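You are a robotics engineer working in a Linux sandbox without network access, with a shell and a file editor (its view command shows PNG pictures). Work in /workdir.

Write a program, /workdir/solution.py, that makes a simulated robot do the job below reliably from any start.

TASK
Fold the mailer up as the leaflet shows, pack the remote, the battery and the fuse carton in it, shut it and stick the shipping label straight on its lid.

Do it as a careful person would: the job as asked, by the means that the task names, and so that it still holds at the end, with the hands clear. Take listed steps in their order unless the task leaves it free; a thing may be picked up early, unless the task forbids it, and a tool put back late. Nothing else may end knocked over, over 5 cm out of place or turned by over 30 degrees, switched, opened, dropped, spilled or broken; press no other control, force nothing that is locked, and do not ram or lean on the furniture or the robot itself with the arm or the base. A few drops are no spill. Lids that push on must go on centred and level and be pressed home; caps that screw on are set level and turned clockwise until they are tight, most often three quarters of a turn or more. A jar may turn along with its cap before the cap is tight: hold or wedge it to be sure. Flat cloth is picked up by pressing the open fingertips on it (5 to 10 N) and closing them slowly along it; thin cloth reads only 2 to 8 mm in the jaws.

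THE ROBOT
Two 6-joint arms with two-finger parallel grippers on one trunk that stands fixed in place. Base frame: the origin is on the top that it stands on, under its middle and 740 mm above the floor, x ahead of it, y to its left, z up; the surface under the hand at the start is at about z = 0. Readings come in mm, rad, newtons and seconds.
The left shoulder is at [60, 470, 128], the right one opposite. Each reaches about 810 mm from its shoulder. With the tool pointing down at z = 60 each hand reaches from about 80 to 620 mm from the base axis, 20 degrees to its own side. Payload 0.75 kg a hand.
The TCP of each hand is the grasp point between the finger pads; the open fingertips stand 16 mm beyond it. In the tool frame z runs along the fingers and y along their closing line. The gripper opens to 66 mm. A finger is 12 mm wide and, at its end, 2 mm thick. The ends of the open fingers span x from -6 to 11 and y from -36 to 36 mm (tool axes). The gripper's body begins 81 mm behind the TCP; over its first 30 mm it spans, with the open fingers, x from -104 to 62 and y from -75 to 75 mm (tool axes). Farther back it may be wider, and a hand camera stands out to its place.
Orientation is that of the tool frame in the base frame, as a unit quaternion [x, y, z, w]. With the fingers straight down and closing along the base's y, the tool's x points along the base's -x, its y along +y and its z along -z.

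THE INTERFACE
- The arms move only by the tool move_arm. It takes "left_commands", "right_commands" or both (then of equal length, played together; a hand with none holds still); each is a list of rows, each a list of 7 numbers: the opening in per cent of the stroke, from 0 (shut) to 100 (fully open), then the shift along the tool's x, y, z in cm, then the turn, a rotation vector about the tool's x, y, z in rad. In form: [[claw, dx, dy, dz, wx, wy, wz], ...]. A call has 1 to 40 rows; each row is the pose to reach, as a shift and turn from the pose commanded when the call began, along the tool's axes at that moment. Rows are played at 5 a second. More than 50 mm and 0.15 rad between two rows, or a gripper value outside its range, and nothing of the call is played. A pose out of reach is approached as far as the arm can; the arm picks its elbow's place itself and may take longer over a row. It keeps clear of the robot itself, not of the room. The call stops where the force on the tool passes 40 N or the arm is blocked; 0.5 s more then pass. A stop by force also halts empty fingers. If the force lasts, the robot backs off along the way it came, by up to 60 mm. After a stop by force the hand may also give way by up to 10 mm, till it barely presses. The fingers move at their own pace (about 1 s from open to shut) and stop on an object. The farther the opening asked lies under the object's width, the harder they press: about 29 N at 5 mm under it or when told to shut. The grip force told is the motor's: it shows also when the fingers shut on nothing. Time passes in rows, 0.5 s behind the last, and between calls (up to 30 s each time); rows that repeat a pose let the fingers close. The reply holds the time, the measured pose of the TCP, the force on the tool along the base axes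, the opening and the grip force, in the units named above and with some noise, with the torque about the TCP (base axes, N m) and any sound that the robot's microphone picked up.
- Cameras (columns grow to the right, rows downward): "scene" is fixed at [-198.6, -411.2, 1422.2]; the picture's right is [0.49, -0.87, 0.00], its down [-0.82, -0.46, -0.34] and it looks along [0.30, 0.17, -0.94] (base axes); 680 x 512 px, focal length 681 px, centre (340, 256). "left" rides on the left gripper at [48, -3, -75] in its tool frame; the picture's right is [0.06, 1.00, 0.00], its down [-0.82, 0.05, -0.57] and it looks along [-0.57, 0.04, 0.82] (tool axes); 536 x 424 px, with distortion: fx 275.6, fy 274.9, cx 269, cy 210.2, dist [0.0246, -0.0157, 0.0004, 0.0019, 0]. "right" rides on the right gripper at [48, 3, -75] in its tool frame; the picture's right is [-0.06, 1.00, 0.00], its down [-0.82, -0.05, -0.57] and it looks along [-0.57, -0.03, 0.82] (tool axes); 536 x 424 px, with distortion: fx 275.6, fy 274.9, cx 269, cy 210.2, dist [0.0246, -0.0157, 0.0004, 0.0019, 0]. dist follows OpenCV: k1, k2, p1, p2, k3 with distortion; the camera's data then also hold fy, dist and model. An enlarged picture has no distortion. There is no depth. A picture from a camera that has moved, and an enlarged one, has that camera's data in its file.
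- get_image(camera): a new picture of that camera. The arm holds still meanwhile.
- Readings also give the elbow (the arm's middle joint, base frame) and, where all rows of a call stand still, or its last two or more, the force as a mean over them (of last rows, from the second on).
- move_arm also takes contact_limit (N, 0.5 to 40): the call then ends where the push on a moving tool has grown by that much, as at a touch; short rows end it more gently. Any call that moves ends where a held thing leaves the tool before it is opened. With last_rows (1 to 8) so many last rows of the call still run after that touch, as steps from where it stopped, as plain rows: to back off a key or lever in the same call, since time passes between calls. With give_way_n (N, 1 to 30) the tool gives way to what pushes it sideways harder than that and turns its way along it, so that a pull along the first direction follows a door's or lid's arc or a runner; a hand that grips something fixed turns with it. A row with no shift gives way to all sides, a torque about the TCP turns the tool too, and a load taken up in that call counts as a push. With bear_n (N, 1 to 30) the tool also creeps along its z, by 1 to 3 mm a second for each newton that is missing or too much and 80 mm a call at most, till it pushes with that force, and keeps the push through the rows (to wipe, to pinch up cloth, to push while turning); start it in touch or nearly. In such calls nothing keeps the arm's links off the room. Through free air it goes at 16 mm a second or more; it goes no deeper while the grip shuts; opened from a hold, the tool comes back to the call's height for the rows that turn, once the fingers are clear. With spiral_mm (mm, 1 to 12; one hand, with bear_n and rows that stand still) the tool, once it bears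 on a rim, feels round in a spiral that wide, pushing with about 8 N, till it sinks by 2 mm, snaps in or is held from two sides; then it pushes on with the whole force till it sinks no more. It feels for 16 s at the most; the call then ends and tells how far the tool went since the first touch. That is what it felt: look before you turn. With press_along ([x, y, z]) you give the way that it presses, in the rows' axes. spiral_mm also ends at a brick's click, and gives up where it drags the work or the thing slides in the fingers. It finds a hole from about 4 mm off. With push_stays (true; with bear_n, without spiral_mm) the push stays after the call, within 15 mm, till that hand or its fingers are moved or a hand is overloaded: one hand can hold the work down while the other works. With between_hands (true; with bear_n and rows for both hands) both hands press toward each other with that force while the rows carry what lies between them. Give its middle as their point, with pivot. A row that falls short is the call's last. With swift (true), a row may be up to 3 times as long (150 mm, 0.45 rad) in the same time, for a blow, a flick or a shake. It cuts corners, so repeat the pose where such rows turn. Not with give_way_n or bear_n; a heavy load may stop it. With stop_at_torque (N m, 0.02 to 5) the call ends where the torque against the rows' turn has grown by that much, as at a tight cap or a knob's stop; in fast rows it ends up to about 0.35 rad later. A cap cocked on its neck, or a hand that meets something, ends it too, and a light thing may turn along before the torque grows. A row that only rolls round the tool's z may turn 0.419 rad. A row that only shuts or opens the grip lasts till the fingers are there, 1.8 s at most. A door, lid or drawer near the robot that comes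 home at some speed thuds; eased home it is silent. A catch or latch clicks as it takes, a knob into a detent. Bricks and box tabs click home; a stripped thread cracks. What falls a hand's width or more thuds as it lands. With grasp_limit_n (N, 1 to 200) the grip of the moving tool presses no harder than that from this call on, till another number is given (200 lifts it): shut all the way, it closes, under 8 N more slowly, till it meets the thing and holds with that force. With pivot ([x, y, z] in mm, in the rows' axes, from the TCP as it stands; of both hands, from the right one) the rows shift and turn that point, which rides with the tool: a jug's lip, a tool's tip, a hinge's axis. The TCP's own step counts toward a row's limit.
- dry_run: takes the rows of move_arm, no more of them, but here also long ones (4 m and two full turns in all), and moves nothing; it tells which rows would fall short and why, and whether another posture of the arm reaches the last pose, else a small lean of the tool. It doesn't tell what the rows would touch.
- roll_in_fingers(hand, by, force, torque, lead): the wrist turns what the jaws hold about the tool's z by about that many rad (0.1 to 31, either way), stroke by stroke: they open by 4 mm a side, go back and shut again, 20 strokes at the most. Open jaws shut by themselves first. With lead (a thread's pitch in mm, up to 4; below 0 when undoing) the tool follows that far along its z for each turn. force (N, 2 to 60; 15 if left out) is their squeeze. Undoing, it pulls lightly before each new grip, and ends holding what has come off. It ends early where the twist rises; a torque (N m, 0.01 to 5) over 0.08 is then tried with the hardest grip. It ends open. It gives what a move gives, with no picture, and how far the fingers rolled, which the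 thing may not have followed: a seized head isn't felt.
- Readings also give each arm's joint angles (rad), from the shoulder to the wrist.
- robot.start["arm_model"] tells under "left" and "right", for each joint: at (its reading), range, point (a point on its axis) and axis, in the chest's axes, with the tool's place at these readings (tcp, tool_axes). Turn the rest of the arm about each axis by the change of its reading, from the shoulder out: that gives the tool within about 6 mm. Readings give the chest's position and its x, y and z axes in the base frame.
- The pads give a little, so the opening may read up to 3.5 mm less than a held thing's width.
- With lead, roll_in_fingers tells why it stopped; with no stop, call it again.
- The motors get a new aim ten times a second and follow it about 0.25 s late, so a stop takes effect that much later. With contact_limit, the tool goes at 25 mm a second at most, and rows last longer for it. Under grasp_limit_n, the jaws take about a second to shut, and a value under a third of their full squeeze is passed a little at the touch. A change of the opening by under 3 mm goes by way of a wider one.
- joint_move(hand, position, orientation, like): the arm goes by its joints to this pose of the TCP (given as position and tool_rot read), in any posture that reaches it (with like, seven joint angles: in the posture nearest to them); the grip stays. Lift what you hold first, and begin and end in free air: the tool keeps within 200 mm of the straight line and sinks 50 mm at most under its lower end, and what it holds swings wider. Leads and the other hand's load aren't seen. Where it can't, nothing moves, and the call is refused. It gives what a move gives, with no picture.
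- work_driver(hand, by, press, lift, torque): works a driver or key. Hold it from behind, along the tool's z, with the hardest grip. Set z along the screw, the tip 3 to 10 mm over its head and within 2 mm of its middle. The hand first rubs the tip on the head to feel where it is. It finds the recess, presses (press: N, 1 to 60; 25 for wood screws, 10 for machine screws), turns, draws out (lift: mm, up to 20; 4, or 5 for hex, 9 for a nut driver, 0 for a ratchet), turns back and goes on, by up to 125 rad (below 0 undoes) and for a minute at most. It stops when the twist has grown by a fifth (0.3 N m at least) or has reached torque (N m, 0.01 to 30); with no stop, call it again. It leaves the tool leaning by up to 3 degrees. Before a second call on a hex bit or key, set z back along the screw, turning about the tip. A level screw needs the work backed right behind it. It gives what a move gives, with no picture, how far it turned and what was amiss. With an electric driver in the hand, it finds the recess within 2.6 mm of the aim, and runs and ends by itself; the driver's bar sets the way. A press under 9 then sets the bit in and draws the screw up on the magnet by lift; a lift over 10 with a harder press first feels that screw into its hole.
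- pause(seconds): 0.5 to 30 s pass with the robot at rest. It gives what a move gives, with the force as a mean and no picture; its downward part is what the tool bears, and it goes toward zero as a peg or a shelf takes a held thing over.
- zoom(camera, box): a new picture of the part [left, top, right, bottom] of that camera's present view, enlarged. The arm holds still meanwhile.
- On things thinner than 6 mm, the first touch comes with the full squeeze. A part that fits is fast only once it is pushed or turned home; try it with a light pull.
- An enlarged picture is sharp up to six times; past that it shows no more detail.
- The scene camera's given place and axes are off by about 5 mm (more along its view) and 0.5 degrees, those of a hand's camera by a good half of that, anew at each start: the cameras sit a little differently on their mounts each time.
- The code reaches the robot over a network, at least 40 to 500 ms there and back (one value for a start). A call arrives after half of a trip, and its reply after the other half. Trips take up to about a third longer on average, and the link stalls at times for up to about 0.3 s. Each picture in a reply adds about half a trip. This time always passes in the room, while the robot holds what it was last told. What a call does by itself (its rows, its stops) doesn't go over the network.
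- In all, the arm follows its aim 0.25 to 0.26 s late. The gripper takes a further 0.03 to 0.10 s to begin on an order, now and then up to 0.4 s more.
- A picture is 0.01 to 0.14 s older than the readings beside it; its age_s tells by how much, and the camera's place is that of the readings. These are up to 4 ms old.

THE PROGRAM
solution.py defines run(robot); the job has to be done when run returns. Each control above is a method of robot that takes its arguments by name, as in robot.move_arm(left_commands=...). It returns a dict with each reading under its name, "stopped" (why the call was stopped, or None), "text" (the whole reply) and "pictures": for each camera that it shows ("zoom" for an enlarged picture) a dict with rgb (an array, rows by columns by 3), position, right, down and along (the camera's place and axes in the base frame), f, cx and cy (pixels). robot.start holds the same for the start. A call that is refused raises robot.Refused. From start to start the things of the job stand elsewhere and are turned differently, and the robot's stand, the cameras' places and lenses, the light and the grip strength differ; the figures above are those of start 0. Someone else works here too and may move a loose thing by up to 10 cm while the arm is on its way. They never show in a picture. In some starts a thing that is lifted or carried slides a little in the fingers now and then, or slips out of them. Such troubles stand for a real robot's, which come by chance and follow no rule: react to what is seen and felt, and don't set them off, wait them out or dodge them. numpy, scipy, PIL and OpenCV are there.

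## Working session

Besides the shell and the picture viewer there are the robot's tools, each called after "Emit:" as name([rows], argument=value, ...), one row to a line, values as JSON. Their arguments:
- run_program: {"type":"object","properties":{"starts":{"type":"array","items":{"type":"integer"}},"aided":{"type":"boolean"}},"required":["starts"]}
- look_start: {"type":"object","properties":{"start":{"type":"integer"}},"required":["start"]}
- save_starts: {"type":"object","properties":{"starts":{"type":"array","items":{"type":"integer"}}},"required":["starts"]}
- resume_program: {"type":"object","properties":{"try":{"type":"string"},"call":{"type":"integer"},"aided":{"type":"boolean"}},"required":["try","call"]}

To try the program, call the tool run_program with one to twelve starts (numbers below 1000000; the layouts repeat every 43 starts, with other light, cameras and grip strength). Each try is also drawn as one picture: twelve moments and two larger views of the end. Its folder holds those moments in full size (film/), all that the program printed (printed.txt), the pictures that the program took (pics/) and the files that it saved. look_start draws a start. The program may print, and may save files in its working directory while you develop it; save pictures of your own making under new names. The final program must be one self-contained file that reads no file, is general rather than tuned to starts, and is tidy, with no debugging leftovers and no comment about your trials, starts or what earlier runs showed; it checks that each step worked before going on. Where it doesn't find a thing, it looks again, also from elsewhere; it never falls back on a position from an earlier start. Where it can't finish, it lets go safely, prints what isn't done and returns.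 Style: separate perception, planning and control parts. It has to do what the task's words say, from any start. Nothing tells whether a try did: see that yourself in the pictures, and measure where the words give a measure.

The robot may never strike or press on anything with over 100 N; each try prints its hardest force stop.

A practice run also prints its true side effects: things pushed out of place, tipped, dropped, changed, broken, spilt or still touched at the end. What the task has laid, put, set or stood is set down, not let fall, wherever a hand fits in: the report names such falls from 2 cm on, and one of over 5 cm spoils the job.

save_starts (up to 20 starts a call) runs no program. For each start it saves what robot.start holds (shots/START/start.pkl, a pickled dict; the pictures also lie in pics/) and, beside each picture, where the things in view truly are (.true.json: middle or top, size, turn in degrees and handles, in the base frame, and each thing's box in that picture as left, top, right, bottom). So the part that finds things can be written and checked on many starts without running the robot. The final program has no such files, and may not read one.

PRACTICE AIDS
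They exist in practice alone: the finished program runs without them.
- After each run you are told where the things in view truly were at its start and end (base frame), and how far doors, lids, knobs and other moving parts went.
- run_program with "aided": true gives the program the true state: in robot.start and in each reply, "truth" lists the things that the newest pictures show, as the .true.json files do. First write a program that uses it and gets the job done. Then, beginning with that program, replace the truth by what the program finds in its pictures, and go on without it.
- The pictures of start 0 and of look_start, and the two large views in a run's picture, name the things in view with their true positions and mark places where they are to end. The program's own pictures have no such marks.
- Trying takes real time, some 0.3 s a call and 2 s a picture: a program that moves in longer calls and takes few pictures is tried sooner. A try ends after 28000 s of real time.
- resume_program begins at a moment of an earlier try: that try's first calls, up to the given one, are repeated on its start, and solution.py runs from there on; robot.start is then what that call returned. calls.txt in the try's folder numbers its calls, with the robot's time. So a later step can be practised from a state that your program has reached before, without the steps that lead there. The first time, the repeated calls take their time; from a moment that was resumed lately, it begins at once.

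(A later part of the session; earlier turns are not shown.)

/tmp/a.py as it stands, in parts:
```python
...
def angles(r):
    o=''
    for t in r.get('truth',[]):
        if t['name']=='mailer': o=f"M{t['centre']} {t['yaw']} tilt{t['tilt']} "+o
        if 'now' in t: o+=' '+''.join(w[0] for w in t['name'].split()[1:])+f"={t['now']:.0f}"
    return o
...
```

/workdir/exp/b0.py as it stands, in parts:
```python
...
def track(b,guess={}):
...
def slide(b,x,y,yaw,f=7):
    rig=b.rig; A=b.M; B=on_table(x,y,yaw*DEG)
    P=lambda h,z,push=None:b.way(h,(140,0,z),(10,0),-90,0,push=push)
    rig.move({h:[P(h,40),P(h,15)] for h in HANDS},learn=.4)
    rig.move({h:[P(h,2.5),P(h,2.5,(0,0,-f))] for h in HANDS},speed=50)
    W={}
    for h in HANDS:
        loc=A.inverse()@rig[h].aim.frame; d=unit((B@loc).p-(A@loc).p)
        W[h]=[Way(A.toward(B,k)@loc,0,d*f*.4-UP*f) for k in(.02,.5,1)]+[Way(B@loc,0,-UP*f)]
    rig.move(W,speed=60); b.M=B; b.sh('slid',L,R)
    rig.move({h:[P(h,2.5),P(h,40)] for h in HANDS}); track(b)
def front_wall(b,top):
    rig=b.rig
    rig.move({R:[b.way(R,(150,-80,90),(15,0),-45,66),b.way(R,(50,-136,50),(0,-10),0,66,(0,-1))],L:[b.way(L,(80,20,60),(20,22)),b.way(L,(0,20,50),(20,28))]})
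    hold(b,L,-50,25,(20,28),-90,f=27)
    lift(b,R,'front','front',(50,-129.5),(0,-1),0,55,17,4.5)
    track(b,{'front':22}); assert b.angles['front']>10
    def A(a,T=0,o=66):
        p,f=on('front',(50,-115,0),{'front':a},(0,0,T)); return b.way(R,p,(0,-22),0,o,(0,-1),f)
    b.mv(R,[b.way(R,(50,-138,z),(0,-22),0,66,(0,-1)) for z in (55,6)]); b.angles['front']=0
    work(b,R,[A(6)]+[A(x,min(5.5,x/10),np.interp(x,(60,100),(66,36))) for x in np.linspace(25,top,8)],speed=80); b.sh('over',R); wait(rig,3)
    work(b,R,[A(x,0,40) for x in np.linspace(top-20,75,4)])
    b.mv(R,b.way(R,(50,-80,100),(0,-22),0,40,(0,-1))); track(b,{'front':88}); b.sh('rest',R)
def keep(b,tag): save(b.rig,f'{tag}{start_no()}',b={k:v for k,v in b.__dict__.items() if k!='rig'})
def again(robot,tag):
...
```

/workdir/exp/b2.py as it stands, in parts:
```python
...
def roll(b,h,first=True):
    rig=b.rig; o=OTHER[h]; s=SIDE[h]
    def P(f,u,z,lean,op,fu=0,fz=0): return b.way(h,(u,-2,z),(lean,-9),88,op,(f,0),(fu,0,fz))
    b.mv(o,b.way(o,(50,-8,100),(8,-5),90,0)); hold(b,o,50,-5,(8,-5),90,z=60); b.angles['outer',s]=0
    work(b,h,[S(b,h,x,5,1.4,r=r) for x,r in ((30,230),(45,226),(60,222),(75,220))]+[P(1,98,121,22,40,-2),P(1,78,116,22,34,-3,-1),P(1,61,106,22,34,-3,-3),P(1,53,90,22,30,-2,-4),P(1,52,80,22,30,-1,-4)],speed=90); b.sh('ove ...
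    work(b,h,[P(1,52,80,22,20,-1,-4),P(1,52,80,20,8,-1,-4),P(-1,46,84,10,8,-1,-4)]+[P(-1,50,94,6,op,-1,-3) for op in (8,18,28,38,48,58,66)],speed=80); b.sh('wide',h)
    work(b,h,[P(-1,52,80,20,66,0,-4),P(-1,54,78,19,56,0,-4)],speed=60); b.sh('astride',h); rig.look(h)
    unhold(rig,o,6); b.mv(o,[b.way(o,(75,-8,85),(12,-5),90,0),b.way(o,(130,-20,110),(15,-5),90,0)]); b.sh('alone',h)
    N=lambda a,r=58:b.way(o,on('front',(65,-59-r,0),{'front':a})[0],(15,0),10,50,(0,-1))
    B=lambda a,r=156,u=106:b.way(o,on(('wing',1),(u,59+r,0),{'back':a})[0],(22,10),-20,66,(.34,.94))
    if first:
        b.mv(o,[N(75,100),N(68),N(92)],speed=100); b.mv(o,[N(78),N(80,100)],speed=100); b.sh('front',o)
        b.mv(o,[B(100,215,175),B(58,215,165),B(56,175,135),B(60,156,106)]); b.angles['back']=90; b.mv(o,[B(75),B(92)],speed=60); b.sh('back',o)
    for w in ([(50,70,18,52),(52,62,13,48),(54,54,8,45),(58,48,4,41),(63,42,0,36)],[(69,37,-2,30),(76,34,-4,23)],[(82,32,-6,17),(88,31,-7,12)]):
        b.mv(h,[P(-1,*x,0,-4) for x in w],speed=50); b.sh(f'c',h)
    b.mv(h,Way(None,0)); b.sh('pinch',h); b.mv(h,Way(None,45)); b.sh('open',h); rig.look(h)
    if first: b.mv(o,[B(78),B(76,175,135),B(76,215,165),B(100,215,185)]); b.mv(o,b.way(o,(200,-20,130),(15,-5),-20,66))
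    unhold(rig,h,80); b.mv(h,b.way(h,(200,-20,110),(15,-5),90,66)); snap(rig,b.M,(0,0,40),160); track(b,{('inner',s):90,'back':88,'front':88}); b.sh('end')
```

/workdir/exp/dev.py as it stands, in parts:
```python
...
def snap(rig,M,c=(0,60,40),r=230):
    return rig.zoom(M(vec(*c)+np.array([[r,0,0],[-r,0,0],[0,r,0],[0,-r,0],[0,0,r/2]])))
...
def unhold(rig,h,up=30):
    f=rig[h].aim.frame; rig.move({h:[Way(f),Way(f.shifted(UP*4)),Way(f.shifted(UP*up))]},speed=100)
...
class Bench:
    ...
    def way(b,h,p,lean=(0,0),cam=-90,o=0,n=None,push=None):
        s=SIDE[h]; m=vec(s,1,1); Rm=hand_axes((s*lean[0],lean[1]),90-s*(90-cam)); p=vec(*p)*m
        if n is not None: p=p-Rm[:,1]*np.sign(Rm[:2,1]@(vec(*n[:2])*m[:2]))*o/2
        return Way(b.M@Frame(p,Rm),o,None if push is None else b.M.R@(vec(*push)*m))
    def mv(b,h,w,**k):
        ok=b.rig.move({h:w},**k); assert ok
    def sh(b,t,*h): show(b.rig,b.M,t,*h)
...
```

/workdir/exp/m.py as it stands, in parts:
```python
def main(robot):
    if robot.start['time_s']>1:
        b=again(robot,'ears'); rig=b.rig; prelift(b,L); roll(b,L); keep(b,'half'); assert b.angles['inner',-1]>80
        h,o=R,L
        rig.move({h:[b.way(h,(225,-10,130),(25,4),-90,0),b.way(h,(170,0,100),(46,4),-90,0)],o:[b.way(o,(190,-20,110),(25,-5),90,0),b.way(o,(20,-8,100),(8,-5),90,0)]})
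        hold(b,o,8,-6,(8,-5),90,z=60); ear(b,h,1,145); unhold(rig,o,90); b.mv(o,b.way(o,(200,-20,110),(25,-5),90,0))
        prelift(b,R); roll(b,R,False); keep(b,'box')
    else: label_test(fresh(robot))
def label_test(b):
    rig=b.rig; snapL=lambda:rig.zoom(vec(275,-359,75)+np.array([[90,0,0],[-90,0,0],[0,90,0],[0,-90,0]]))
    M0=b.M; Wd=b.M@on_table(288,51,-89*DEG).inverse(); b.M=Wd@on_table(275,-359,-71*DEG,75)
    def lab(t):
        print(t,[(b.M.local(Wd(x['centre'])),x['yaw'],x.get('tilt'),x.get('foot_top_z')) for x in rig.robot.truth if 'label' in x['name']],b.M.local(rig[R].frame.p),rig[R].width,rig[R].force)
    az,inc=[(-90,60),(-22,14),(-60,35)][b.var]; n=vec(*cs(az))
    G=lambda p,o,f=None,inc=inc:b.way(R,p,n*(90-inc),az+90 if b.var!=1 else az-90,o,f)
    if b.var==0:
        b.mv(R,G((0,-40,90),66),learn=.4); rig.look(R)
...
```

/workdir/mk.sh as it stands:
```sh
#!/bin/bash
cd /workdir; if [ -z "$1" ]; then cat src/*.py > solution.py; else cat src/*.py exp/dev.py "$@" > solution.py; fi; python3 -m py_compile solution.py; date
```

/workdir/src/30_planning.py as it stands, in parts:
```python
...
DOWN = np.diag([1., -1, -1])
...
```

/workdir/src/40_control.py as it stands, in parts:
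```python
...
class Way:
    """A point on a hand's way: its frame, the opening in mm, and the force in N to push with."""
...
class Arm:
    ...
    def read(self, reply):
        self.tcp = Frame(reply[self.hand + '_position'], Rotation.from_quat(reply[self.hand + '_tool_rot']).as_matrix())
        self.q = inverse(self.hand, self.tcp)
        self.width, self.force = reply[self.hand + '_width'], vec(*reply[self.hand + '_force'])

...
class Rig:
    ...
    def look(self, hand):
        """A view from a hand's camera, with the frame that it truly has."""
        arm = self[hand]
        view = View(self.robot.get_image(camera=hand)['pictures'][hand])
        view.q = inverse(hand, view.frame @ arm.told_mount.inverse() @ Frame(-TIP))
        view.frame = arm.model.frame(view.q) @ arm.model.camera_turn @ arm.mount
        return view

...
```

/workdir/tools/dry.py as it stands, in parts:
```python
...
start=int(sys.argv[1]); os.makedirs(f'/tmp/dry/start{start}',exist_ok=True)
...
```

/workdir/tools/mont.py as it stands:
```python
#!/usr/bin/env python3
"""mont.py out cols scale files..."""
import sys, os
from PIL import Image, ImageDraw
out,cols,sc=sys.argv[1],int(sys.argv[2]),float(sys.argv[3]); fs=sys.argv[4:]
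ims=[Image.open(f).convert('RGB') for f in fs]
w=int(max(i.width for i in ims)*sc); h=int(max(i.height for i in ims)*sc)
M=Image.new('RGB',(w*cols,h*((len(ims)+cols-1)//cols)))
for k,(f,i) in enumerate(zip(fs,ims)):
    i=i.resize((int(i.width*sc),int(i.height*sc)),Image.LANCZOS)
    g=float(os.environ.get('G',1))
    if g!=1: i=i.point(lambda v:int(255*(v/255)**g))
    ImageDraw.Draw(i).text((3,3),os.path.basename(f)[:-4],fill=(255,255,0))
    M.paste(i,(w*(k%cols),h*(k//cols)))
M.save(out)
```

```bash
cd /workdir; for d in 025_start65 026_start22 026_start65 026_start108; do echo == $d; grep -v '^$' runs/$d/printed.txt | sed 's/, (array(\[ -0.2,  42.4, -37. \]), -71.0, 0, \[0.0, 75.0\])//; s/array//g' | cut -c1-260 | tail -14; ls runs/$d/pics | grep png | tr '\n' ' '; done
```

```text
== 025_start65
#89 wide: l[-82.6 -4.  87.2] e[ 0.2 -1.1 -3.2] F[7 2 2] w66 | M[250, 41, 2] -91 t0 bw=67 fw=80 lbe=86 lfe=88 liw=26 low=82 lwt=57 rbe=-1 rfe=79
#90 astride: l[-81.4 -2.4 68.3] e[-0.9 -0.2 -0.5] F[-2 -2 4] w56 | M[250, 41, 2] -91 t0 bw=67 fw=80 lbe=90 lfe=88 liw=34 low=83 lwt=62 rbe=-1 rfe=79
#93 alone: l[-81.3 -2.4 68.4] e[-0.8 -0.2 -0.4] F[1 1 2] w56 | M[250, 41, 2] -91 t0 bw=67 fw=80 lbe=90 lfe=88 liw=34 llw=-12 low=83 lwt=62 rfe=79
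#95 front: r[ 60.6 -54.9 97.9] e[-0.2 -1.6 -3. ] F[ 1 0 -4] w50 | M[251, 41, 2] -91 t0 bw=67 fw=84 lbe=90 lfe=88 liw=34 llw=-12 low=83 lwt=62 rfe=79
#97 back: r[ 97.3 24.7 165.3] e[ 0.7 -0.2 -1.6] F[-7 6 1] w66 | M[241, 44, 2] -97 t0 fw=83 lbe=89 lfe=89 liw=33 llw=-12 low=86 lwt=59 l=2 rlw=6 tf=-1
#98 c: l[-81.4 -3.1 39.4] e[-0.4 -0.4 -2.5] F[-4 -1 2] w36 | M[240, 39, 2] -98 t0 bw=84 fw=83 lbe=90 lfe=90 liw=63 low=90 lwt=80 l=2 rlw=6 tf=-1
#99 c: l[-86.5 -3.  34.3] e[ 1. -0.5 -0.4] F[-5 -2 5] w22 | M[240, 36, 2] -97 t0 bw=84 fw=84 lbe=90 lfe=90 liw=81 low=90 lwt=85 l=1 rlw=6 tf=-1
#100 c: l[-88.6 -4.6 33.9] e[ 5.3 -2.3 2.3] F[-2 -2 6] w16 | M[245, 37, 2] -94 t0 fw=84 lbe=92 lfe=91 liw=99 llw=-12 low=90 lwt=73 l=3 rlw=6 tf=-1
#101 pinch: l[-89.9 -4.5 33.7] e[ 4. -2.2 2. ] F[-4 -4 2] w9 | M[247, 35, 2] -92 t0 fw=83 lbe=90 lfe=90 liw=110 llw=-12 low=90 lwt=70 l=6 rlw=7 tf=-1
#102 open: l[-92.2 -4.  31.9] e[ 1.8 -1.7 0.2] F[-2 -2 0] w45 | M[244, 49, 2] -96 t0 bw=86 fw=83 lbe=89 lfe=89 liw=84 llw=-12 low=88 lwt=63 rlw=6 tf=-1
#109 end: | M[217, 41, 2] -86 t0 lbe=86 lfe=81 liw=57 llw=-12 low=50 lwt=44 rfe=79 rlw=6
SAVED half65 at call 109
ASSERT ); roll(b,L); keep(b,'half'); assert b.angles['inner',-1]>80
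real 303 s
098_zoom.png 119_left.png 133_left.png 139_zoom.png 140_zoom.png == 026_start22
front [(([0., 0., 0.]), -71.0, 0, [75.0, 76.0])] [ -0.4 -25.7  -2.5] 59.9 [-1.7  0.3  4. ]
bent [(([ 0.4,  4.1, 11. ]), -71.0, 0, [75.0, 96.0])] [-1.2 -6.5 12. ] 29.6 [ 1.6  0.2 -4.9]
shut [(([ 0.4,  4.1, 12. ]), -71.0, 0, [75.0, 99.0])] [  0.2 -18.8   5.4] 0.2 [7.  3.1 1.2]
peel [(([ 1.4, 10.1, 21. ]), -71.0, 31, [75.0, 118.0])] [  1.  -10.   23.6] 0.2 [-5.2 -1.6 -2.6]
off [(([ 0.9, 24. , 50. ]), -71.0, 63, [89.0, 160.0])] [ 0.4 15.6 66.4] 0.2 [-3.1 -2.4 -3. ]
shown [(([ 50.9,   0.4, 112. ]), -79.0, 63, [76.0, 147.0])] [ 59.1   0.  128.6] 0.2 [-1.  -7.7 -1.9]
50 [(([45.8,  0.3, 34. ]), -79.0, 50, [3.0, 64.0])] [57.2  0.2 48.2] 0.2 [0.8 3.1 2.2]
30 [(([45. ,  1.5, 23. ]), -79.0, 28, [3.0, 44.0])] [64.   1.1 28. ] 0.2 [0.1 2.7 3. ]
8 [(([46.9,  1.1, 13. ]), -79.0, 0, [3.0, 23.0])] [68.3  0.8  7.6] 0.2 [-0.7  1.6  6. ]
open [(([48.9,  0.7, 11. ]), -79.0, 0, [3.0, 20.0])] [61.6  1.  13.3] 24.0 [-1.4 -2.1 -3.3]
away [(([55.2,  1.6,  3. ]), -79.0, 0, [3.0, 4.0])] [90.5  0.6 14.5] 24.0 [ 0.6  7.1 -3.8]
real 133 s
000_left.png 000_right.png 000_scene.png 002_right.png 005_right.png 007_right.png 009_right.png 013_zoom.png 015_right.png 016_zoom.png 019_left.png 022_left.png 024_left.png 027_left.png 029_left.png 031_left.png == 026_start65
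front [(([0., 0., 0.]), -71.0, 0, [75.0, 76.0])] [ 45.1 -41.2   0.1] 40.3 [ 1.1 -2.3  3. ]
shut [(([0., 0., 3.]), -71.0, 0, [75.0, 82.0])] [ 14.9 -29.4   1.7] 0.0 [ 2.6 -5.5  1. ]
peel [(([ 0.6, -1.3, 10. ]), -70.0, 14, [75.0, 95.0])] [ 14.6 -30.3  15.1] 0.0 [ 0.6 -0.3 -4.7]
off [(([ 3.9, 14.5, 50. ]), -69.0, 21, [111.0, 139.0])] [ 16.4 -14.3  59.3] 0.0 [-0.8 -0.4 -4.2]
shown [(([ 36.2,  19.5, 124. ]), -144.0, 21, [109.0, 139.0])] [ 60.7  -2.2 134.4] 0.0 [-0.6  6.8 -1.9]
open [(([57.3,  7.3, 82. ]), -86.0, 77, [34.0, 129.0])] [ 60.6  -2.2 135.2] 40.0 [ 0.3 -1.4 -0.1]
real 131 s
000_left.png 000_right.png 000_scene.png 002_right.png 005_right.png 007_right.png 009_right.png 012_right.png 013_zoom.png 015_right.png 016_zoom.png 020_left.png 025_left.png == 026_start108
front [(([0., 0., 0.]), -71.0, 0, [75.0, 76.0])] [ 33.6 -62.4  74.9] 40.3 [-2.7  1.4  3.3]
   >> 5 ["right hand out of reach, approached as far as the arm can: row 1 (row 1: the arm would meet the robot's body; short by 34.0 mm and 0.07 rad)"]
   >> 7 ["right hand out of reach, approached as far as the arm can: row 1 (row 1: the arm would meet the robot's body; short by 25.0 mm and 0.087 rad)"]
shut [(([0., 0., 0.]), -71.0, 0, [75.0, 76.0])] [ 33.9 -62.6  74.2] 0.2 [2.3 1.5 1.7]
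peel [(([0., 0., 0.]), -71.0, 0, [75.0, 76.0])] [ 39.3 -52.1  95.5] 0.2 [-2.9  3.9 -2.3]
off [(([0., 0., 0.]), -71.0, 0, [75.0, 76.0])] [ 53.1 -26.5 150.4] 0.2 [-4.4  2.6 -2.5]
shown [(([141.4, 340.3,  75. ]), -71.0, 0, [75.0, 76.0])] [198.5 -23.2 175. ] 0.2 [-2.6  7.7 -0.3]
50 [(([141.4, 340.3,  75. ]), -71.0, 0, [75.0, 76.0])] [184.1 -19.6 116.4] 0.2 [-0.1 -0.6  1.7]
30 [(([141.4, 340.3,  75. ]), -71.0, 0, [75.0, 76.0])] [187.4  -5.9  91.5] 0.2 [-0.5  1.4  3.2]
8 [(([141.4, 340.3,  75. ]), -71.0, 0, [75.0, 76.0])] [191.    1.3  69.2] 0.2 [-0.5  1.1  2.9]
open [(([141.4, 340.3,  75. ]), -71.0, 0, [75.0, 76.0])] [186.5  -9.8  81.6] 24.0 [-0.3 -1.6 -2.3]
   >> 27 ["right hand out of reach, approached as far as the arm can: row 5 (row 5: the arm would meet the robot's body; short by 7.0 mm and 0.0 rad)"]
away [(([141.4, 340.3,  75. ]), -71.0, 0, [75.0, 76.0])] [201.7  -1.4  76.3] 24.0 [ 0.5  6.6 -1.6]
real 117 s
000_left.png 000_right.png 000_scene.png 003_right.png 005_right.png 007_right.png 009_right.png 011_right.png 012_zoom.png 015_right.png 016_zoom.png 020_left.png 024_left.png 026_left.png 028_left.png 031_left.png 033_left.png 
```

```bash
cd /workdir
d=runs/026_start22/pics; python3 tools/mont.py /tmp/a.png 4 0.7 $d/002_right.png $d/005_right.png $d/009_right.png $d/015_right.png $d/019_left.png $d/024_left.png $d/029_left.png $d/031_left.png runs/026_start65/pics/005_right.png runs/026_start65/pics/015_right.png runs/026_start65/pics/025_left.png runs/025_start65/pics/133_left.png
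```

```text
(no output)
```

View /tmp/a.png

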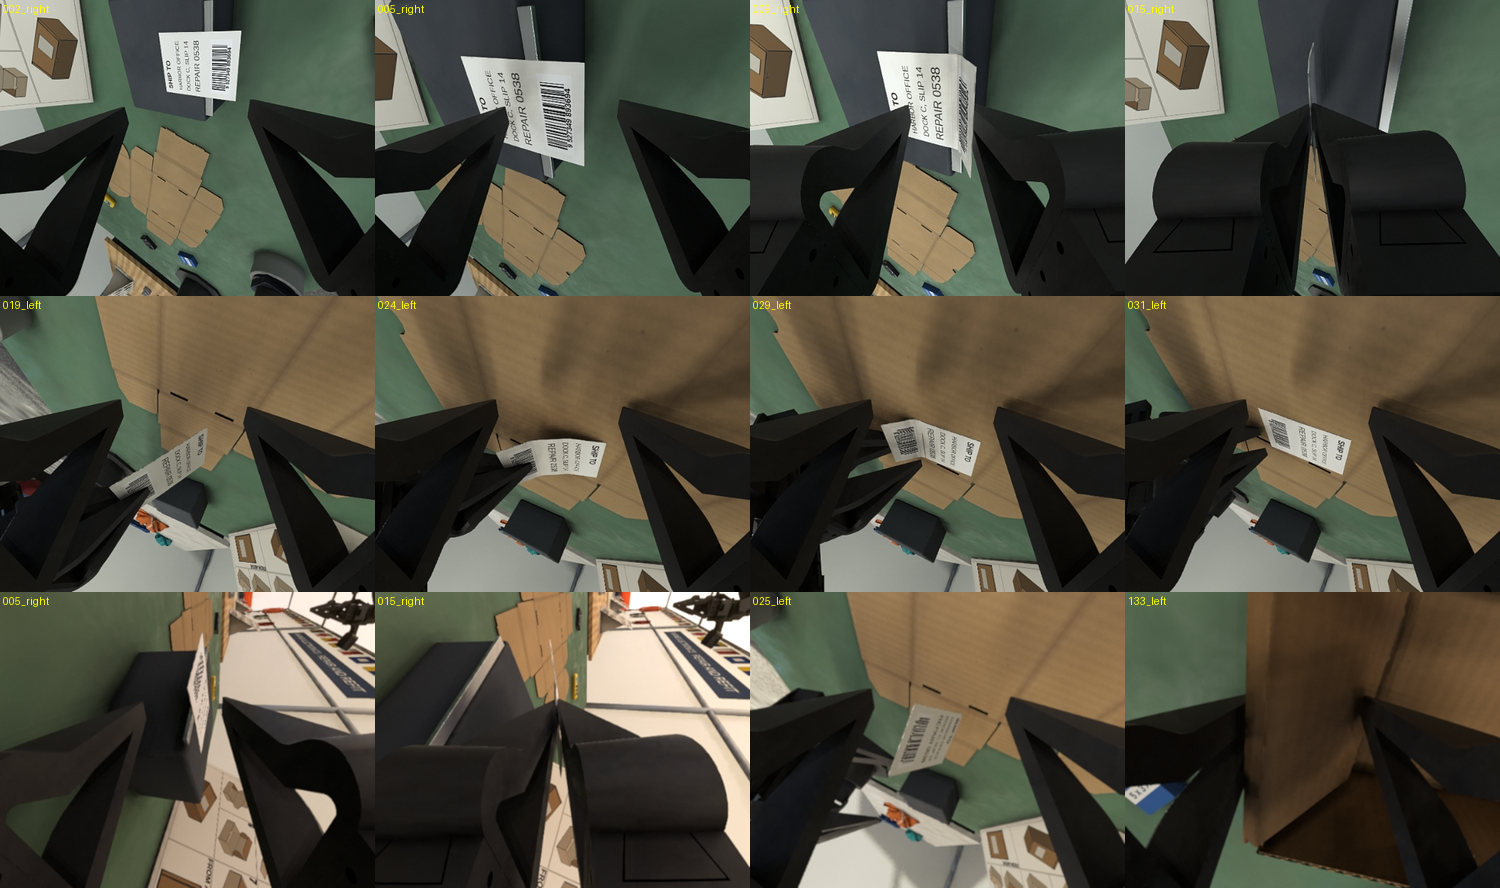

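```bash
cd /workdir && python3 - <<'E'
p='exp/b2.py'; s=open(p).read()
i=s.index("    for w in ([(50,70,18,52)")
s=s[:i]+'''        track(b)
    for w in ([(50,70,18,52),(52,62,13,48),(54,54,8,45),(58,48,4,41),(63,42,2,36)],[(69,38,2,30),(76,36,2,23),(82,35,3,17),(88,35,4,12)]):
        b.mv(h,[P(-1,*x,0,-4) for x in w],speed=50); b.sh(f'c',h); track(b)
    C=lambda lean,op,f=0:b.way(h,(95,-2,35),(lean,-9),88,op,None,(0,0,-f))
    for k in range(3):
        b.mv(h,C(4,0,4)); b.sh('pinch',h)
        b.mv(h,[C(4,0,14),C(4,0,24)]); b.sh('press',h)
        b.mv(h,C(-12,0,24),turn=.3); b.sh('tilt',h); track(b,{('rim',s):90})
        b.mv(h,C(-8,16,0)); b.mv(h,C(4,16,0)); b.sh('loose',h)
        if b.angles['rim',s]>86: break
    b.mv(h,Way(None,45)); b.sh('open',h); rig.look(h)
    if first: b.mv(o,[B(78),B(76,175,135),B(76,215,165),B(76,215,245)]); b.mv(o,b.way(o,(230,-20,130),(15,-5),-20,40))
    unhold(rig,h,80); b.mv(h,b.way(h,(200,-20,110),(15,-5),90,66)); snap(rig,b.M,(0,0,40),160); track(b,{('inner',s):90,'back':88,'front':88}); b.sh('end')
'''
open(p,'w').write(s)
s=open('exp/m.py').read(); open('exp/lab0.py','w').write(s[s.index('def label_test'):])
open('exp/m.py','w').write(s[:s.index("    else: label_test")].replace("robot.start['time_s']>1","1"))
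E
./mk.sh exp/b[012].py exp/m.py; python3 tools/dry.py 65 2>&1 | grep '^#\|sim\|Error' | cut -c1-170 | tail -32
```

```text
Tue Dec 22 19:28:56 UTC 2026
#75 prelift: b.mv(o,G(90,0,25)); b.mv(o,G(90,0,0)); b.mv(o,G(90 ->  r:front -3
#83 prelift: rig.move({o:G(90,0,0),h:[S(b,h,40,0),S(b,h,20,0,r= ->  r:front -3
#88 work: ok=b.rig.move({h:ways,o:[Way(None,None,down-(0 if  ->  HANDS 10
#93 roll: b.mv(o,[N(75,100),N(68),N(92)],speed=100); b.mv(o, ->  r:front -1
#94 roll: b.mv(o,[N(75,100),N(68),N(92)],speed=100); b.mv(o, ->  r:front 1
#96 roll: b.mv(o,[B(100,215,175),B(58,215,165),B(56,175,135) ->  r:lid -3 r:tuck -4 r:('wing', 1) -3
#97 roll: b.mv(h,[P(-1,*x,0,-4) for x in w],speed=50); b.sh( ->  l:('back ear', -1) 1 l:('front ear', -1) 0
#98 roll: b.mv(h,[P(-1,*x,0,-4) for x in w],speed=50); b.sh( ->  l:('back ear', -1) 1 l:('front ear', -1) -1
#99 roll: b.mv(h,C(4,0,4)); b.sh('pinch',h) ->  l:('back ear', -1) -1 l:('front ear', -1) -2
#100 roll: b.mv(h,[C(4,0,14),C(4,0,24)]); b.sh('press',h) ->  l:('back ear', -1) -1 l:('front ear', -1) -2
#101 roll: b.mv(h,C(-12,0,24),turn=.3); b.sh('tilt',h); track ->  l:('back ear', -1) -1 l:('front ear', -1) -2
#102 roll: b.mv(h,C(-8,16,0)); b.mv(h,C(4,16,0)); b.sh('loose ->  l:('back ear', -1) 1 l:('front ear', -1) -1
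#103 roll: b.mv(h,C(-8,16,0)); b.mv(h,C(4,16,0)); b.sh('loose ->  l:('back ear', -1) 2 l:('front ear', -1) 0
#113 work: ok=b.rig.move({h:ways,o:[Way(None,None,down-(0 if  ->  r:back -1 r:lid -1 r:('back ear', 1) -4 r:('wing', 1) -16
#116 work: ok=b.rig.move({h:ways,o:[Way(None,None,down-(0 if  ->  r:('wing', 1) -8
#121 prelift: b.mv(o,G(90,0,25)); b.mv(o,G(90,0,0)); b.mv(o,G(90 ->  l:front -2
#122 prelift: b.mv(o,G(90,0,25)); b.mv(o,G(90,0,0)); b.mv(o,G(90 ->  l:front -3
#124 prelift: rig.move({o:[G(90,15,0),G(90,0,0,6),G(90,0,0,7)],h ->  l:front -3
#127 prelift: rig.move({o:G(90,0,0),h:[S(b,h,40,0),S(b,h,20,0,r= ->  l:front -2
#133 work: ok=b.rig.move({h:ways,o:[Way(None,None,down-(0 if  ->  HANDS 10
#135 work: ok=b.rig.move({h:ways,o:[Way(None,None,down-(0 if  ->  r:('front ear', 1) 2
#138 roll: b.mv(h,[P(-1,*x,0,-4) for x in w],speed=50); b.sh( ->  r:('back ear', 1) 3 r:('front ear', 1) -4
#139 roll: b.mv(h,[P(-1,*x,0,-4) for x in w],speed=50); b.sh( ->  r:('back ear', 1) 2 r:('front ear', 1) -4
#140 roll: b.mv(h,C(4,0,4)); b.sh('pinch',h) ->  r:('back ear', 1) 1 r:('front ear', 1) -4
#141 roll: b.mv(h,[C(4,0,14),C(4,0,24)]); b.sh('press',h) ->  r:('back ear', 1) 1 r:('front ear', 1) -4
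#142 roll: b.mv(h,C(-12,0,24),turn=.3); b.sh('tilt',h); track ->  r:('back ear', 1) 2 r:('front ear', 1) -5
#143 roll: b.mv(h,C(-8,16,0)); b.mv(h,C(4,16,0)); b.sh('loose ->  r:('back ear', 1) 2 r:('front ear', 1) -4
#144 roll: b.mv(h,C(-8,16,0)); b.mv(h,C(4,16,0)); b.sh('loose ->  r:('back ear', 1) 2 r:('front ear', 1) -3
sim time 165
```

```bash
cd /workdir && sed -i 's/ear(b,h,1,145)/ear(b,h,1,140)/' exp/m.py && ./mk.sh exp/b[012].py exp/m.py && cat exp/m.py
```

```text
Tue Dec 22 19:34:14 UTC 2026
def main(robot):
    if 1:
        b=again(robot,'ears'); rig=b.rig; prelift(b,L); roll(b,L); keep(b,'half'); assert b.angles['inner',-1]>80
        h,o=R,L
        rig.move({h:[b.way(h,(225,-10,130),(25,4),-90,0),b.way(h,(170,0,100),(46,4),-90,0)],o:[b.way(o,(190,-20,110),(25,-5),90,0),b.way(o,(20,-8,100),(8,-5),90,0)]})
        hold(b,o,8,-6,(8,-5),90,z=60); ear(b,h,1,140); unhold(rig,o,90); b.mv(o,b.way(o,(200,-20,110),(25,-5),90,0))
        prelift(b,R); roll(b,R,False); keep(b,'box')
```

Emit:
resume_program(try="020_start65", call=73, aided=true)

```text
start 65: the program ran to its end; ended at 382 s after 102 calls; force stops 0; side effects: none; picture: runs/027_start65/film.png
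truly, at the start (base frame, mm): mailer middle [288.0, 51.0, 2.0], turned -89.0 degrees; remote middle [536.0, 276.0, 8.0], turned 75.0 degrees; mailer inside top [292.0, 51.0, 3.0], turned -89.0 degrees; battery middle [314.0, 396.0, 8.0], turned -126.0 degrees; fuse carton middle [160.0, 280.0, 8.0], turned -49.0 degrees; shipping label middle [275.0, -359.0, 75.0], turned -71.0 degrees; mailer right back ear middle [384.0, -69.0, 2.0], turned to 0.0 degrees (shut 90.0, open 0.0); mailer right outer wall middle [291.0, -83.0, 2.0], turned to -0.0 degrees (shut 90.0, open 0.0); mailer back wall middle [383.0, 53.0, 2.0], turned to -0.0 degrees (shut 90.0, open 0.0); mailer right wall top middle [292.0, -122.0, 2.0], turned to 0.0 degrees (shut 90.0, open 0.0); mailer right lid wing middle [478.0, -59.0, 2.0], turned to 0.0 degrees (shut 90.0, open 0.0); mailer right inner wall middle [293.0, -160.0, 2.0], turned to 0.0 degrees (shut 90.0, open 0.0); mailer lid middle [476.0, 55.0, 2.0], turned to -0.0 degrees (shut 90.0, open 0.0); mailer right front ear middle [198.0, -72.0, 2.0], turned to -0.0 degrees (shut 90.0, open 0.0); mailer front wall middle [194.0, 49.0, 2.0], turned to 0.0 degrees (shut 90.0, open 0.0); mailer left back ear middle [379.0, 174.0, 2.0], turned to 0.0 degrees (shut 90.0, open 0.0)
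truly, at the end (base frame, mm): mailer middle [276.0, 23.0, 2.0], turned -94.0 degrees; remote middle [536.0, 276.0, 8.0], turned 75.0 degrees; mailer inside top [280.0, 22.0, 3.0], turned -94.0 degrees; fuse carton middle [160.0, 280.0, 8.0], turned -49.0 degrees; shipping label middle [275.0, -359.0, 75.0], turned -71.0 degrees; mailer left wall top middle [283.0, 118.0, 73.0], turned to 75.6 degrees (shut 90.0, open 0.0); mailer left front ear middle [248.0, 120.0, 37.0], turned to 89.5 degrees (shut 90.0, open 0.0); mailer left outer wall middle [283.0, 121.0, 37.0], turned to 89.7 degrees (shut 90.0, open 0.0); mailer left inner wall middle [282.0, 114.0, 39.0], turned to 103.6 degrees (shut 90.0, open 0.0); mailer right wall top middle [269.0, -72.0, 73.0], turned to 84.1 degrees (shut 90.0, open 0.0); mailer left back ear middle [319.0, 115.0, 38.0], turned to 89.5 degrees (shut 90.0, open 0.0); mailer left lid wing middle [366.0, 129.0, 128.0], turned to -12.2 degrees (shut 90.0, open 0.0); mailer right front ear middle [235.0, -70.0, 37.0], turned to 89.5 degrees (shut 90.0, open 0.0); mailer right outer wall middle [269.0, -76.0, 37.0], turned to 89.6 degrees (shut 90.0, open 0.0); mailer right lid wing middle [321.0, -74.0, 133.0], turned to 75.6 degrees (shut 90.0, open 0.0); mailer right inner wall middle [269.0, -68.0, 38.0], turned to 95.3 degrees (shut 90.0, open 0.0)
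truly, parts that move: mailer right back ear turns from 90 (shut) to 0 (open) degrees: 0 at the start, -1.1 to 129.5 on the way, 89.5 at the end; mailer right outer wall turns from 90 (shut) to 0 (open) degrees: -0 at the start, -0 to 90.4 on the way, 89.6 at the end; mailer back wall turns from 90 (shut) to 0 (open) degrees: -0 at the start, -0 to 84.3 on the way, 82.8 at the end; mailer right wall top turns from 90 (shut) to 0 (open) degrees: 0 at the start, 0 to 87.7 on the way, 84.1 at the end; mailer right lid wing turns from 90 (shut) to 0 (open) degrees: 0 at the start, 0 to 108.7 on the way, 75.6 at the end; mailer right inner wall turns from 90 (shut) to 0 (open) degrees: 0 at the start, 0 to 107.2 on the way, 95.3 at the end; mailer lid turns from 90 (shut) to 0 (open) degrees: -0 at the start, -4.8 to 3.9 on the way, -4.8 at the end; mailer right front ear turns from 90 (shut) to 0 (open) degrees: -0 at the start, -0 to 90 on the way, 89.5 at the end
e=90 low=90 lwt=76 rbe=90 rfe=90 riw=94 rlw=109 row=90 rwt=86
#169 loose: r[96.6 -2. 32. ] e[ 1.6 -0. -3. ] F[-8 1 -1] w16 | M[276, 23, 2] -94 t0 fw=87 lfe=90 low=90 lwt=76 rbe=90 rfe=90 riw=95 rlw=76 row=90 rwt=84
#170 open: r[96.8 -2.1 31.7] e[ 1.8 -0.1 -3.3] F[-8 2 -1] w45 | M[276, 23, 2] -94 t0 fw=87 lfe=90 low=90 lwt=76 rbe=90 rfe=90 riw=95 rlw=76 row=90 rwt=84
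#175 end: | M[276, 23, 2] -94 t0 lbe=90 lfe=90 liw=104 llw=-12 low=90 lwt=76 rfe=90 rlw=76 row=90 rwt=84
SAVED box65 at call 175
real 426 s
```

```bash
cd /workdir; grep -v '^$' runs/027_start65/printed.txt | sed -n '10,200p' | sed 's/ l[bf]e=[0-9]*//g; s/ llw=-12//; s/ t0//; s/; the commanded pose.*//' | cut -c1-200
```

```text
#98 c: l[-81.1 -3.1 38.8] e[-0.1 -0.5 -2.5] F[-5 -3 1] w36 | M[239, 43, 2] -98 bw=83 fw=83 liw=64 low=90 lwt=78 l=1 rlw=6 tf=-1
#99 c: l[-94.  -3.5 33.4] e[-0. -1.3 -1.2] F[6 3 2] w12 | M[239, 43, 2] -97 fw=83 liw=104 low=90 lwt=71 l=1 rlw=6 tf=-1
#100 pinch: l[-95.9 -3.3 32.1] e[-0.9 -1.3 -2.9] F[4 3 0] w8 | M[239, 43, 4] -97 t2 fw=83 liw=108 low=90 lwt=72 l=1 rlw=6 tf=-1
#101 press: l[-96.5 -4.1 31.9] e[-1.5 -2.1 -3.1] F[ 1 1 14] w8 | M[238, 43, 6] -97 t3 bw=83 fw=83 liw=107 low=90 lwt=73 l=1 rlw=6
   >> 102 ['heard: click, click']
#102 tilt: l[-96.6 -5.2 30.7] e[-1.6 -3.2 -4.3] F[-8 -4 14] w12 | M[238, 42, 2] -96 bw=84 fw=83 liw=100 low=90 lwt=80 l=1 rlw=6 tf=-1
#104 loose: l[-94.8 -1.8 33.5] e[ 0.2 0.2 -1.5] F[ 6 3 -2] w16 | M[238, 42, 2] -96 fw=83 liw=101 low=90 lwt=79 l=1 rlw=6 tf=-1
#105 pinch: l[-94.9 -2.  33.4] e[ 0.1 0. -1.6] F[3 2 0] w9 | M[238, 41, 3] -96 t1 fw=83 liw=101 low=90 lwt=79 l=1 rlw=6 tf=-1
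#106 press: l[-95.3 -1.9 33.2] e[-0.3 0.1 -1.8] F[-2 0 20] w8 | M[238, 41, 4] -96 t1 fw=83 liw=101 low=90 lwt=79 l=1 rlw=6 tf=-1
#107 tilt: l[-95.3 -3.3 32.1] e[-0.3 -1.3 -2.9] F[-9 -1 17] w12 | M[239, 40, 2] -95 fw=83 liw=100 low=90 lwt=80 l=3 rlw=6 tf=-1
#109 loose: l[-95.1 -2.3 33.8] e[-0.1 -0.3 -1.2] F[6 3 0] w16 | M[239, 39, 2] -97 fw=83 liw=103 low=90 lwt=76 l=1 rlw=6 tf=-1
#110 pinch: l[-95.  -2.4 33.8] e[-0. -0.4 -1.2] F[2 1 4] w9 | M[240, 39, 3] -96 t1 fw=83 liw=104 low=90 lwt=77 l=2 rlw=6 tf=-1
#111 press: l[-95.2 -2.3 33.8] e[-0.2 -0.3 -1.2] F[-1 2 21] w9 | M[240, 39, 3] -96 t1 fw=83 liw=104 low=90 lwt=77 l=2 rlw=6 tf=-1
#112 tilt: l[-95.2 -3.8 32.5] e[-0.2 -1.8 -2.5] F[-11 -3 18] w12 | M[240, 38, 2] -95 fw=83 liw=102 low=90 lwt=78 l=4 rlw=6 tf=-1
#114 loose: l[-96.  -3.1 32.5] e[-1. -1.1 -2.5] F[ 7 3 -1] w16 | M[241, 38, 2] -98 fw=83 liw=103 low=90 lwt=76 l=1 rlw=6 tf=-1
#115 open: l[-95.9 -3.  32.6] e[-0.9 -1. -2.4] F[ 7 3 -1] w45 | M[241, 38, 2] -98 fw=83 liw=103 low=90 lwt=76 l=1 rlw=6 tf=-1
#122 end: | M[241, 38, 2] -98 liw=103 low=90 lwt=76 rfe=79 rlw=6
SAVED half65 at call 122
#127 ear: r[66.5 29.8 27.5] e[0.2 1.2 0.9] F[ 7 -4 1] w0 | M[243, 40, 2] -96 bw=82 fw=83 liw=104 low=90 rbe=130 rfe=79 rlw=98
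#130 rest: | M[243, 40, 2] -96 bw=83 fw=83 liw=104 low=90 lwt=76 rbe=74 rlw=55
#136 held: l[-26.5 -57.3 78.9] e[-0.5 1.7 -2.6] F[ 0 -1 -4] w2 | M[245, 40, 25] -96 t3 bw=83 fw=88 liw=104 low=90 lwt=76
#138 bent: l[-26.7 -61.  52. ] e[-0.7 -2.  0.5] F[-4 -1 5] w2 r[129.8 -25.7 126.9] e[ 0.2 0.2 -0.8] F[ 7 1 -2] w66 | M[244, 39, 2] -96 fw=88 liw=104 low=90 lwt=76 rfe=86 riw=8 rlw=55 row=54 rwt=9
#143 let: | M[244, 39, 2] -96 fw=88 liw=104 low=90 lwt=76 rbe=74 rfe=80 riw=1 row=26 rwt=1
#147 over: r[39.1 -1.2 82. ] e[ 1.  0.8 -3.6] F[-1 1 5] w30 | M[244, 39, 2] -96 fw=87 liw=104 low=90 lwt=76 rfe=89 riw=12 row=87 rwt=80
#148 wide: r[83.7 -3.1 87.1] e[ 0.9 -0.2 -3.3] F[-8 2 2] w66 | M[244, 39, 2] -96 liw=104 low=90 lwt=76 rfe=89 riw=7 rlw=76 row=82 rwt=75
#149 astride: r[82.7 -3.1 66.4] e[ 2.2 -0.9 -2.4] F[ 4 -1 3] w56 | M[244, 39, 2] -96 liw=104 low=90 lwt=76 rbe=87 rfe=88 riw=11 row=79 rwt=88
#152 alone: r[82.7 -3.1 66.5] e[ 2.3 -0.9 -2.3] F[ 1 -2 0] w56 | M[244, 39, 2] -96 liw=104 low=90 lwt=76 rbe=87 rfe=88 riw=11 rlw=76 row=79 rwt=88
#153 c: r[82.1 -3.1 38.4] e[ 1.2 -0.6 -2.9] F[ 7 -1 0] w36 | M[244, 40, 2] -96 fw=87 liw=104 low=90 lwt=76 rbe=89 rfe=89 riw=59 row=88 rwt=87
#154 c: r[94.9 -3.2 33.3] e[ 0.9 -1. -1.2] F[-8 1 3] w14 | M[244, 36, 2] -96 liw=104 low=90 lwt=76 rbe=89 rfe=90 riw=97 rlw=84 row=89 rwt=75
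#155 pinch: r[95.2 -3. 33.7] e[ 0.2 -1. -1.3] F[-9 1 3] w11 | M[245, 33, 2] -96 liw=104 low=90 lwt=76 rbe=90 rfe=90 riw=107 rlw=83 row=90 rwt=70
#156 press: r[95.3 -3.3 33.4] e[ 0.3 -1.3 -1.6] F[-5 1 21] w10 | M[245, 33, 2] -96 liw=104 low=90 lwt=76 rbe=90 rfe=90 riw=107 rlw=83 row=90 rwt=70
   >> 157 ['heard: click, click']
#157 tilt: r[96.9 -3.6 31.8] e[ 1.9 -1.6 -3.2] F[12 -2 16] w13 | M[246, 33, 2] -97 fw=87 liw=104 low=90 lwt=76 rbe=90 rfe=90 riw=100 row=90 rwt=80
#159 loose: r[96.1 -2.7 31.3] e[ 1.1 -0.7 -3.7] F[-7 1 -1] w16 | M[249, 31, 2] -95 fw=87 liw=104 low=90 lwt=76 rbe=90 rfe=90 riw=98 row=90 rwt=81
#160 pinch: r[96.5 -2.3 31.6] e[ 1.5 -0.3 -3.4] F[-1 0 0] w9 | M[253, 29, 4] -98 t1 fw=87 liw=104 low=90 lwt=76 rbe=90 rfe=90 riw=99 row=90 rwt=82
#161 press: r[96.8 -2.5 31.3] e[ 1.8 -0.5 -3.7] F[-2 1 18] w8 | M[253, 29, 5] -98 t2 fw=87 liw=104 low=90 lwt=76 rbe=90 rfe=90 riw=99 row=90 rwt=82
#162 tilt: r[97.5 -3.1 30.3] e[ 2.5 -1.1 -4.7] F[11 -1 15] w13 | M[254, 29, 2] -98 fw=87 liw=104 low=90 lwt=76 rbe=90 rfe=90 riw=96 row=90 rwt=84
#164 loose: r[96. -2.2 32.1] e[ 1. -0.2 -2.9] F[-8 1 -1] w16 | M[259, 28, 2] -95 fw=87 liw=104 low=90 lwt=76 rbe=90 rfe=90 riw=96 row=90 rwt=83
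#165 pinch: r[96. -2.2 31.9] e[ 1. -0.2 -3.1] F[0 1 0] w8 | M[265, 25, 4] -99 t1 fw=87 low=90 lwt=76 rbe=90 rfe=90 riw=97 rlw=84 row=90 rwt=84
#166 press: r[96.9 -2.9 31.6] e[ 1.9 -0.9 -3.4] F[-5 2 16] w8 | M[266, 25, 5] -99 t2 fw=87 liw=104 low=90 lwt=76 rbe=90 rfe=90 riw=96 row=90 rwt=84
#167 tilt: r[97.7 -2.8 30.6] e[ 2.7 -0.8 -4.4] F[11 -1 16] w13 | M[266, 24, 2] -99 fw=87 low=90 lwt=76 rbe=90 rfe=90 riw=94 rlw=109 row=90 rwt=86
#169 loose: r[96.6 -2. 32. ] e[ 1.6 -0. -3. ] F[-8 1 -1] w16 | M[276, 23, 2] -94 fw=87 low=90 lwt=76 rbe=90 rfe=90 riw=95 rlw=76 row=90 rwt=84
#170 open: r[96.8 -2.1 31.7] e[ 1.8 -0.1 -3.3] F[-8 2 -1] w45 | M[276, 23, 2] -94 fw=87 low=90 lwt=76 rbe=90 rfe=90 riw=95 rlw=76 row=90 rwt=84
#175 end: | M[276, 23, 2] -94 liw=104 low=90 lwt=76 rfe=90 rlw=76 row=90 rwt=84
SAVED box65 at call 175
real 426 s
```

```bash
cd /workdir && d=runs/027_start65/pics; ls $d | grep png | tr '\n' ' '; python3 tools/mont.py /tmp/a.png 3 0.8 $(ls $d/*left.png | tail -1) $(ls $d/*right.png | tail -1) $(ls $d/*zoom.png | tail -1)
```

```text
098_zoom.png 119_left.png 148_left.png 154_zoom.png 155_zoom.png 186_right.png 209_right.png 212_zoom.png 213_zoom.png 
```

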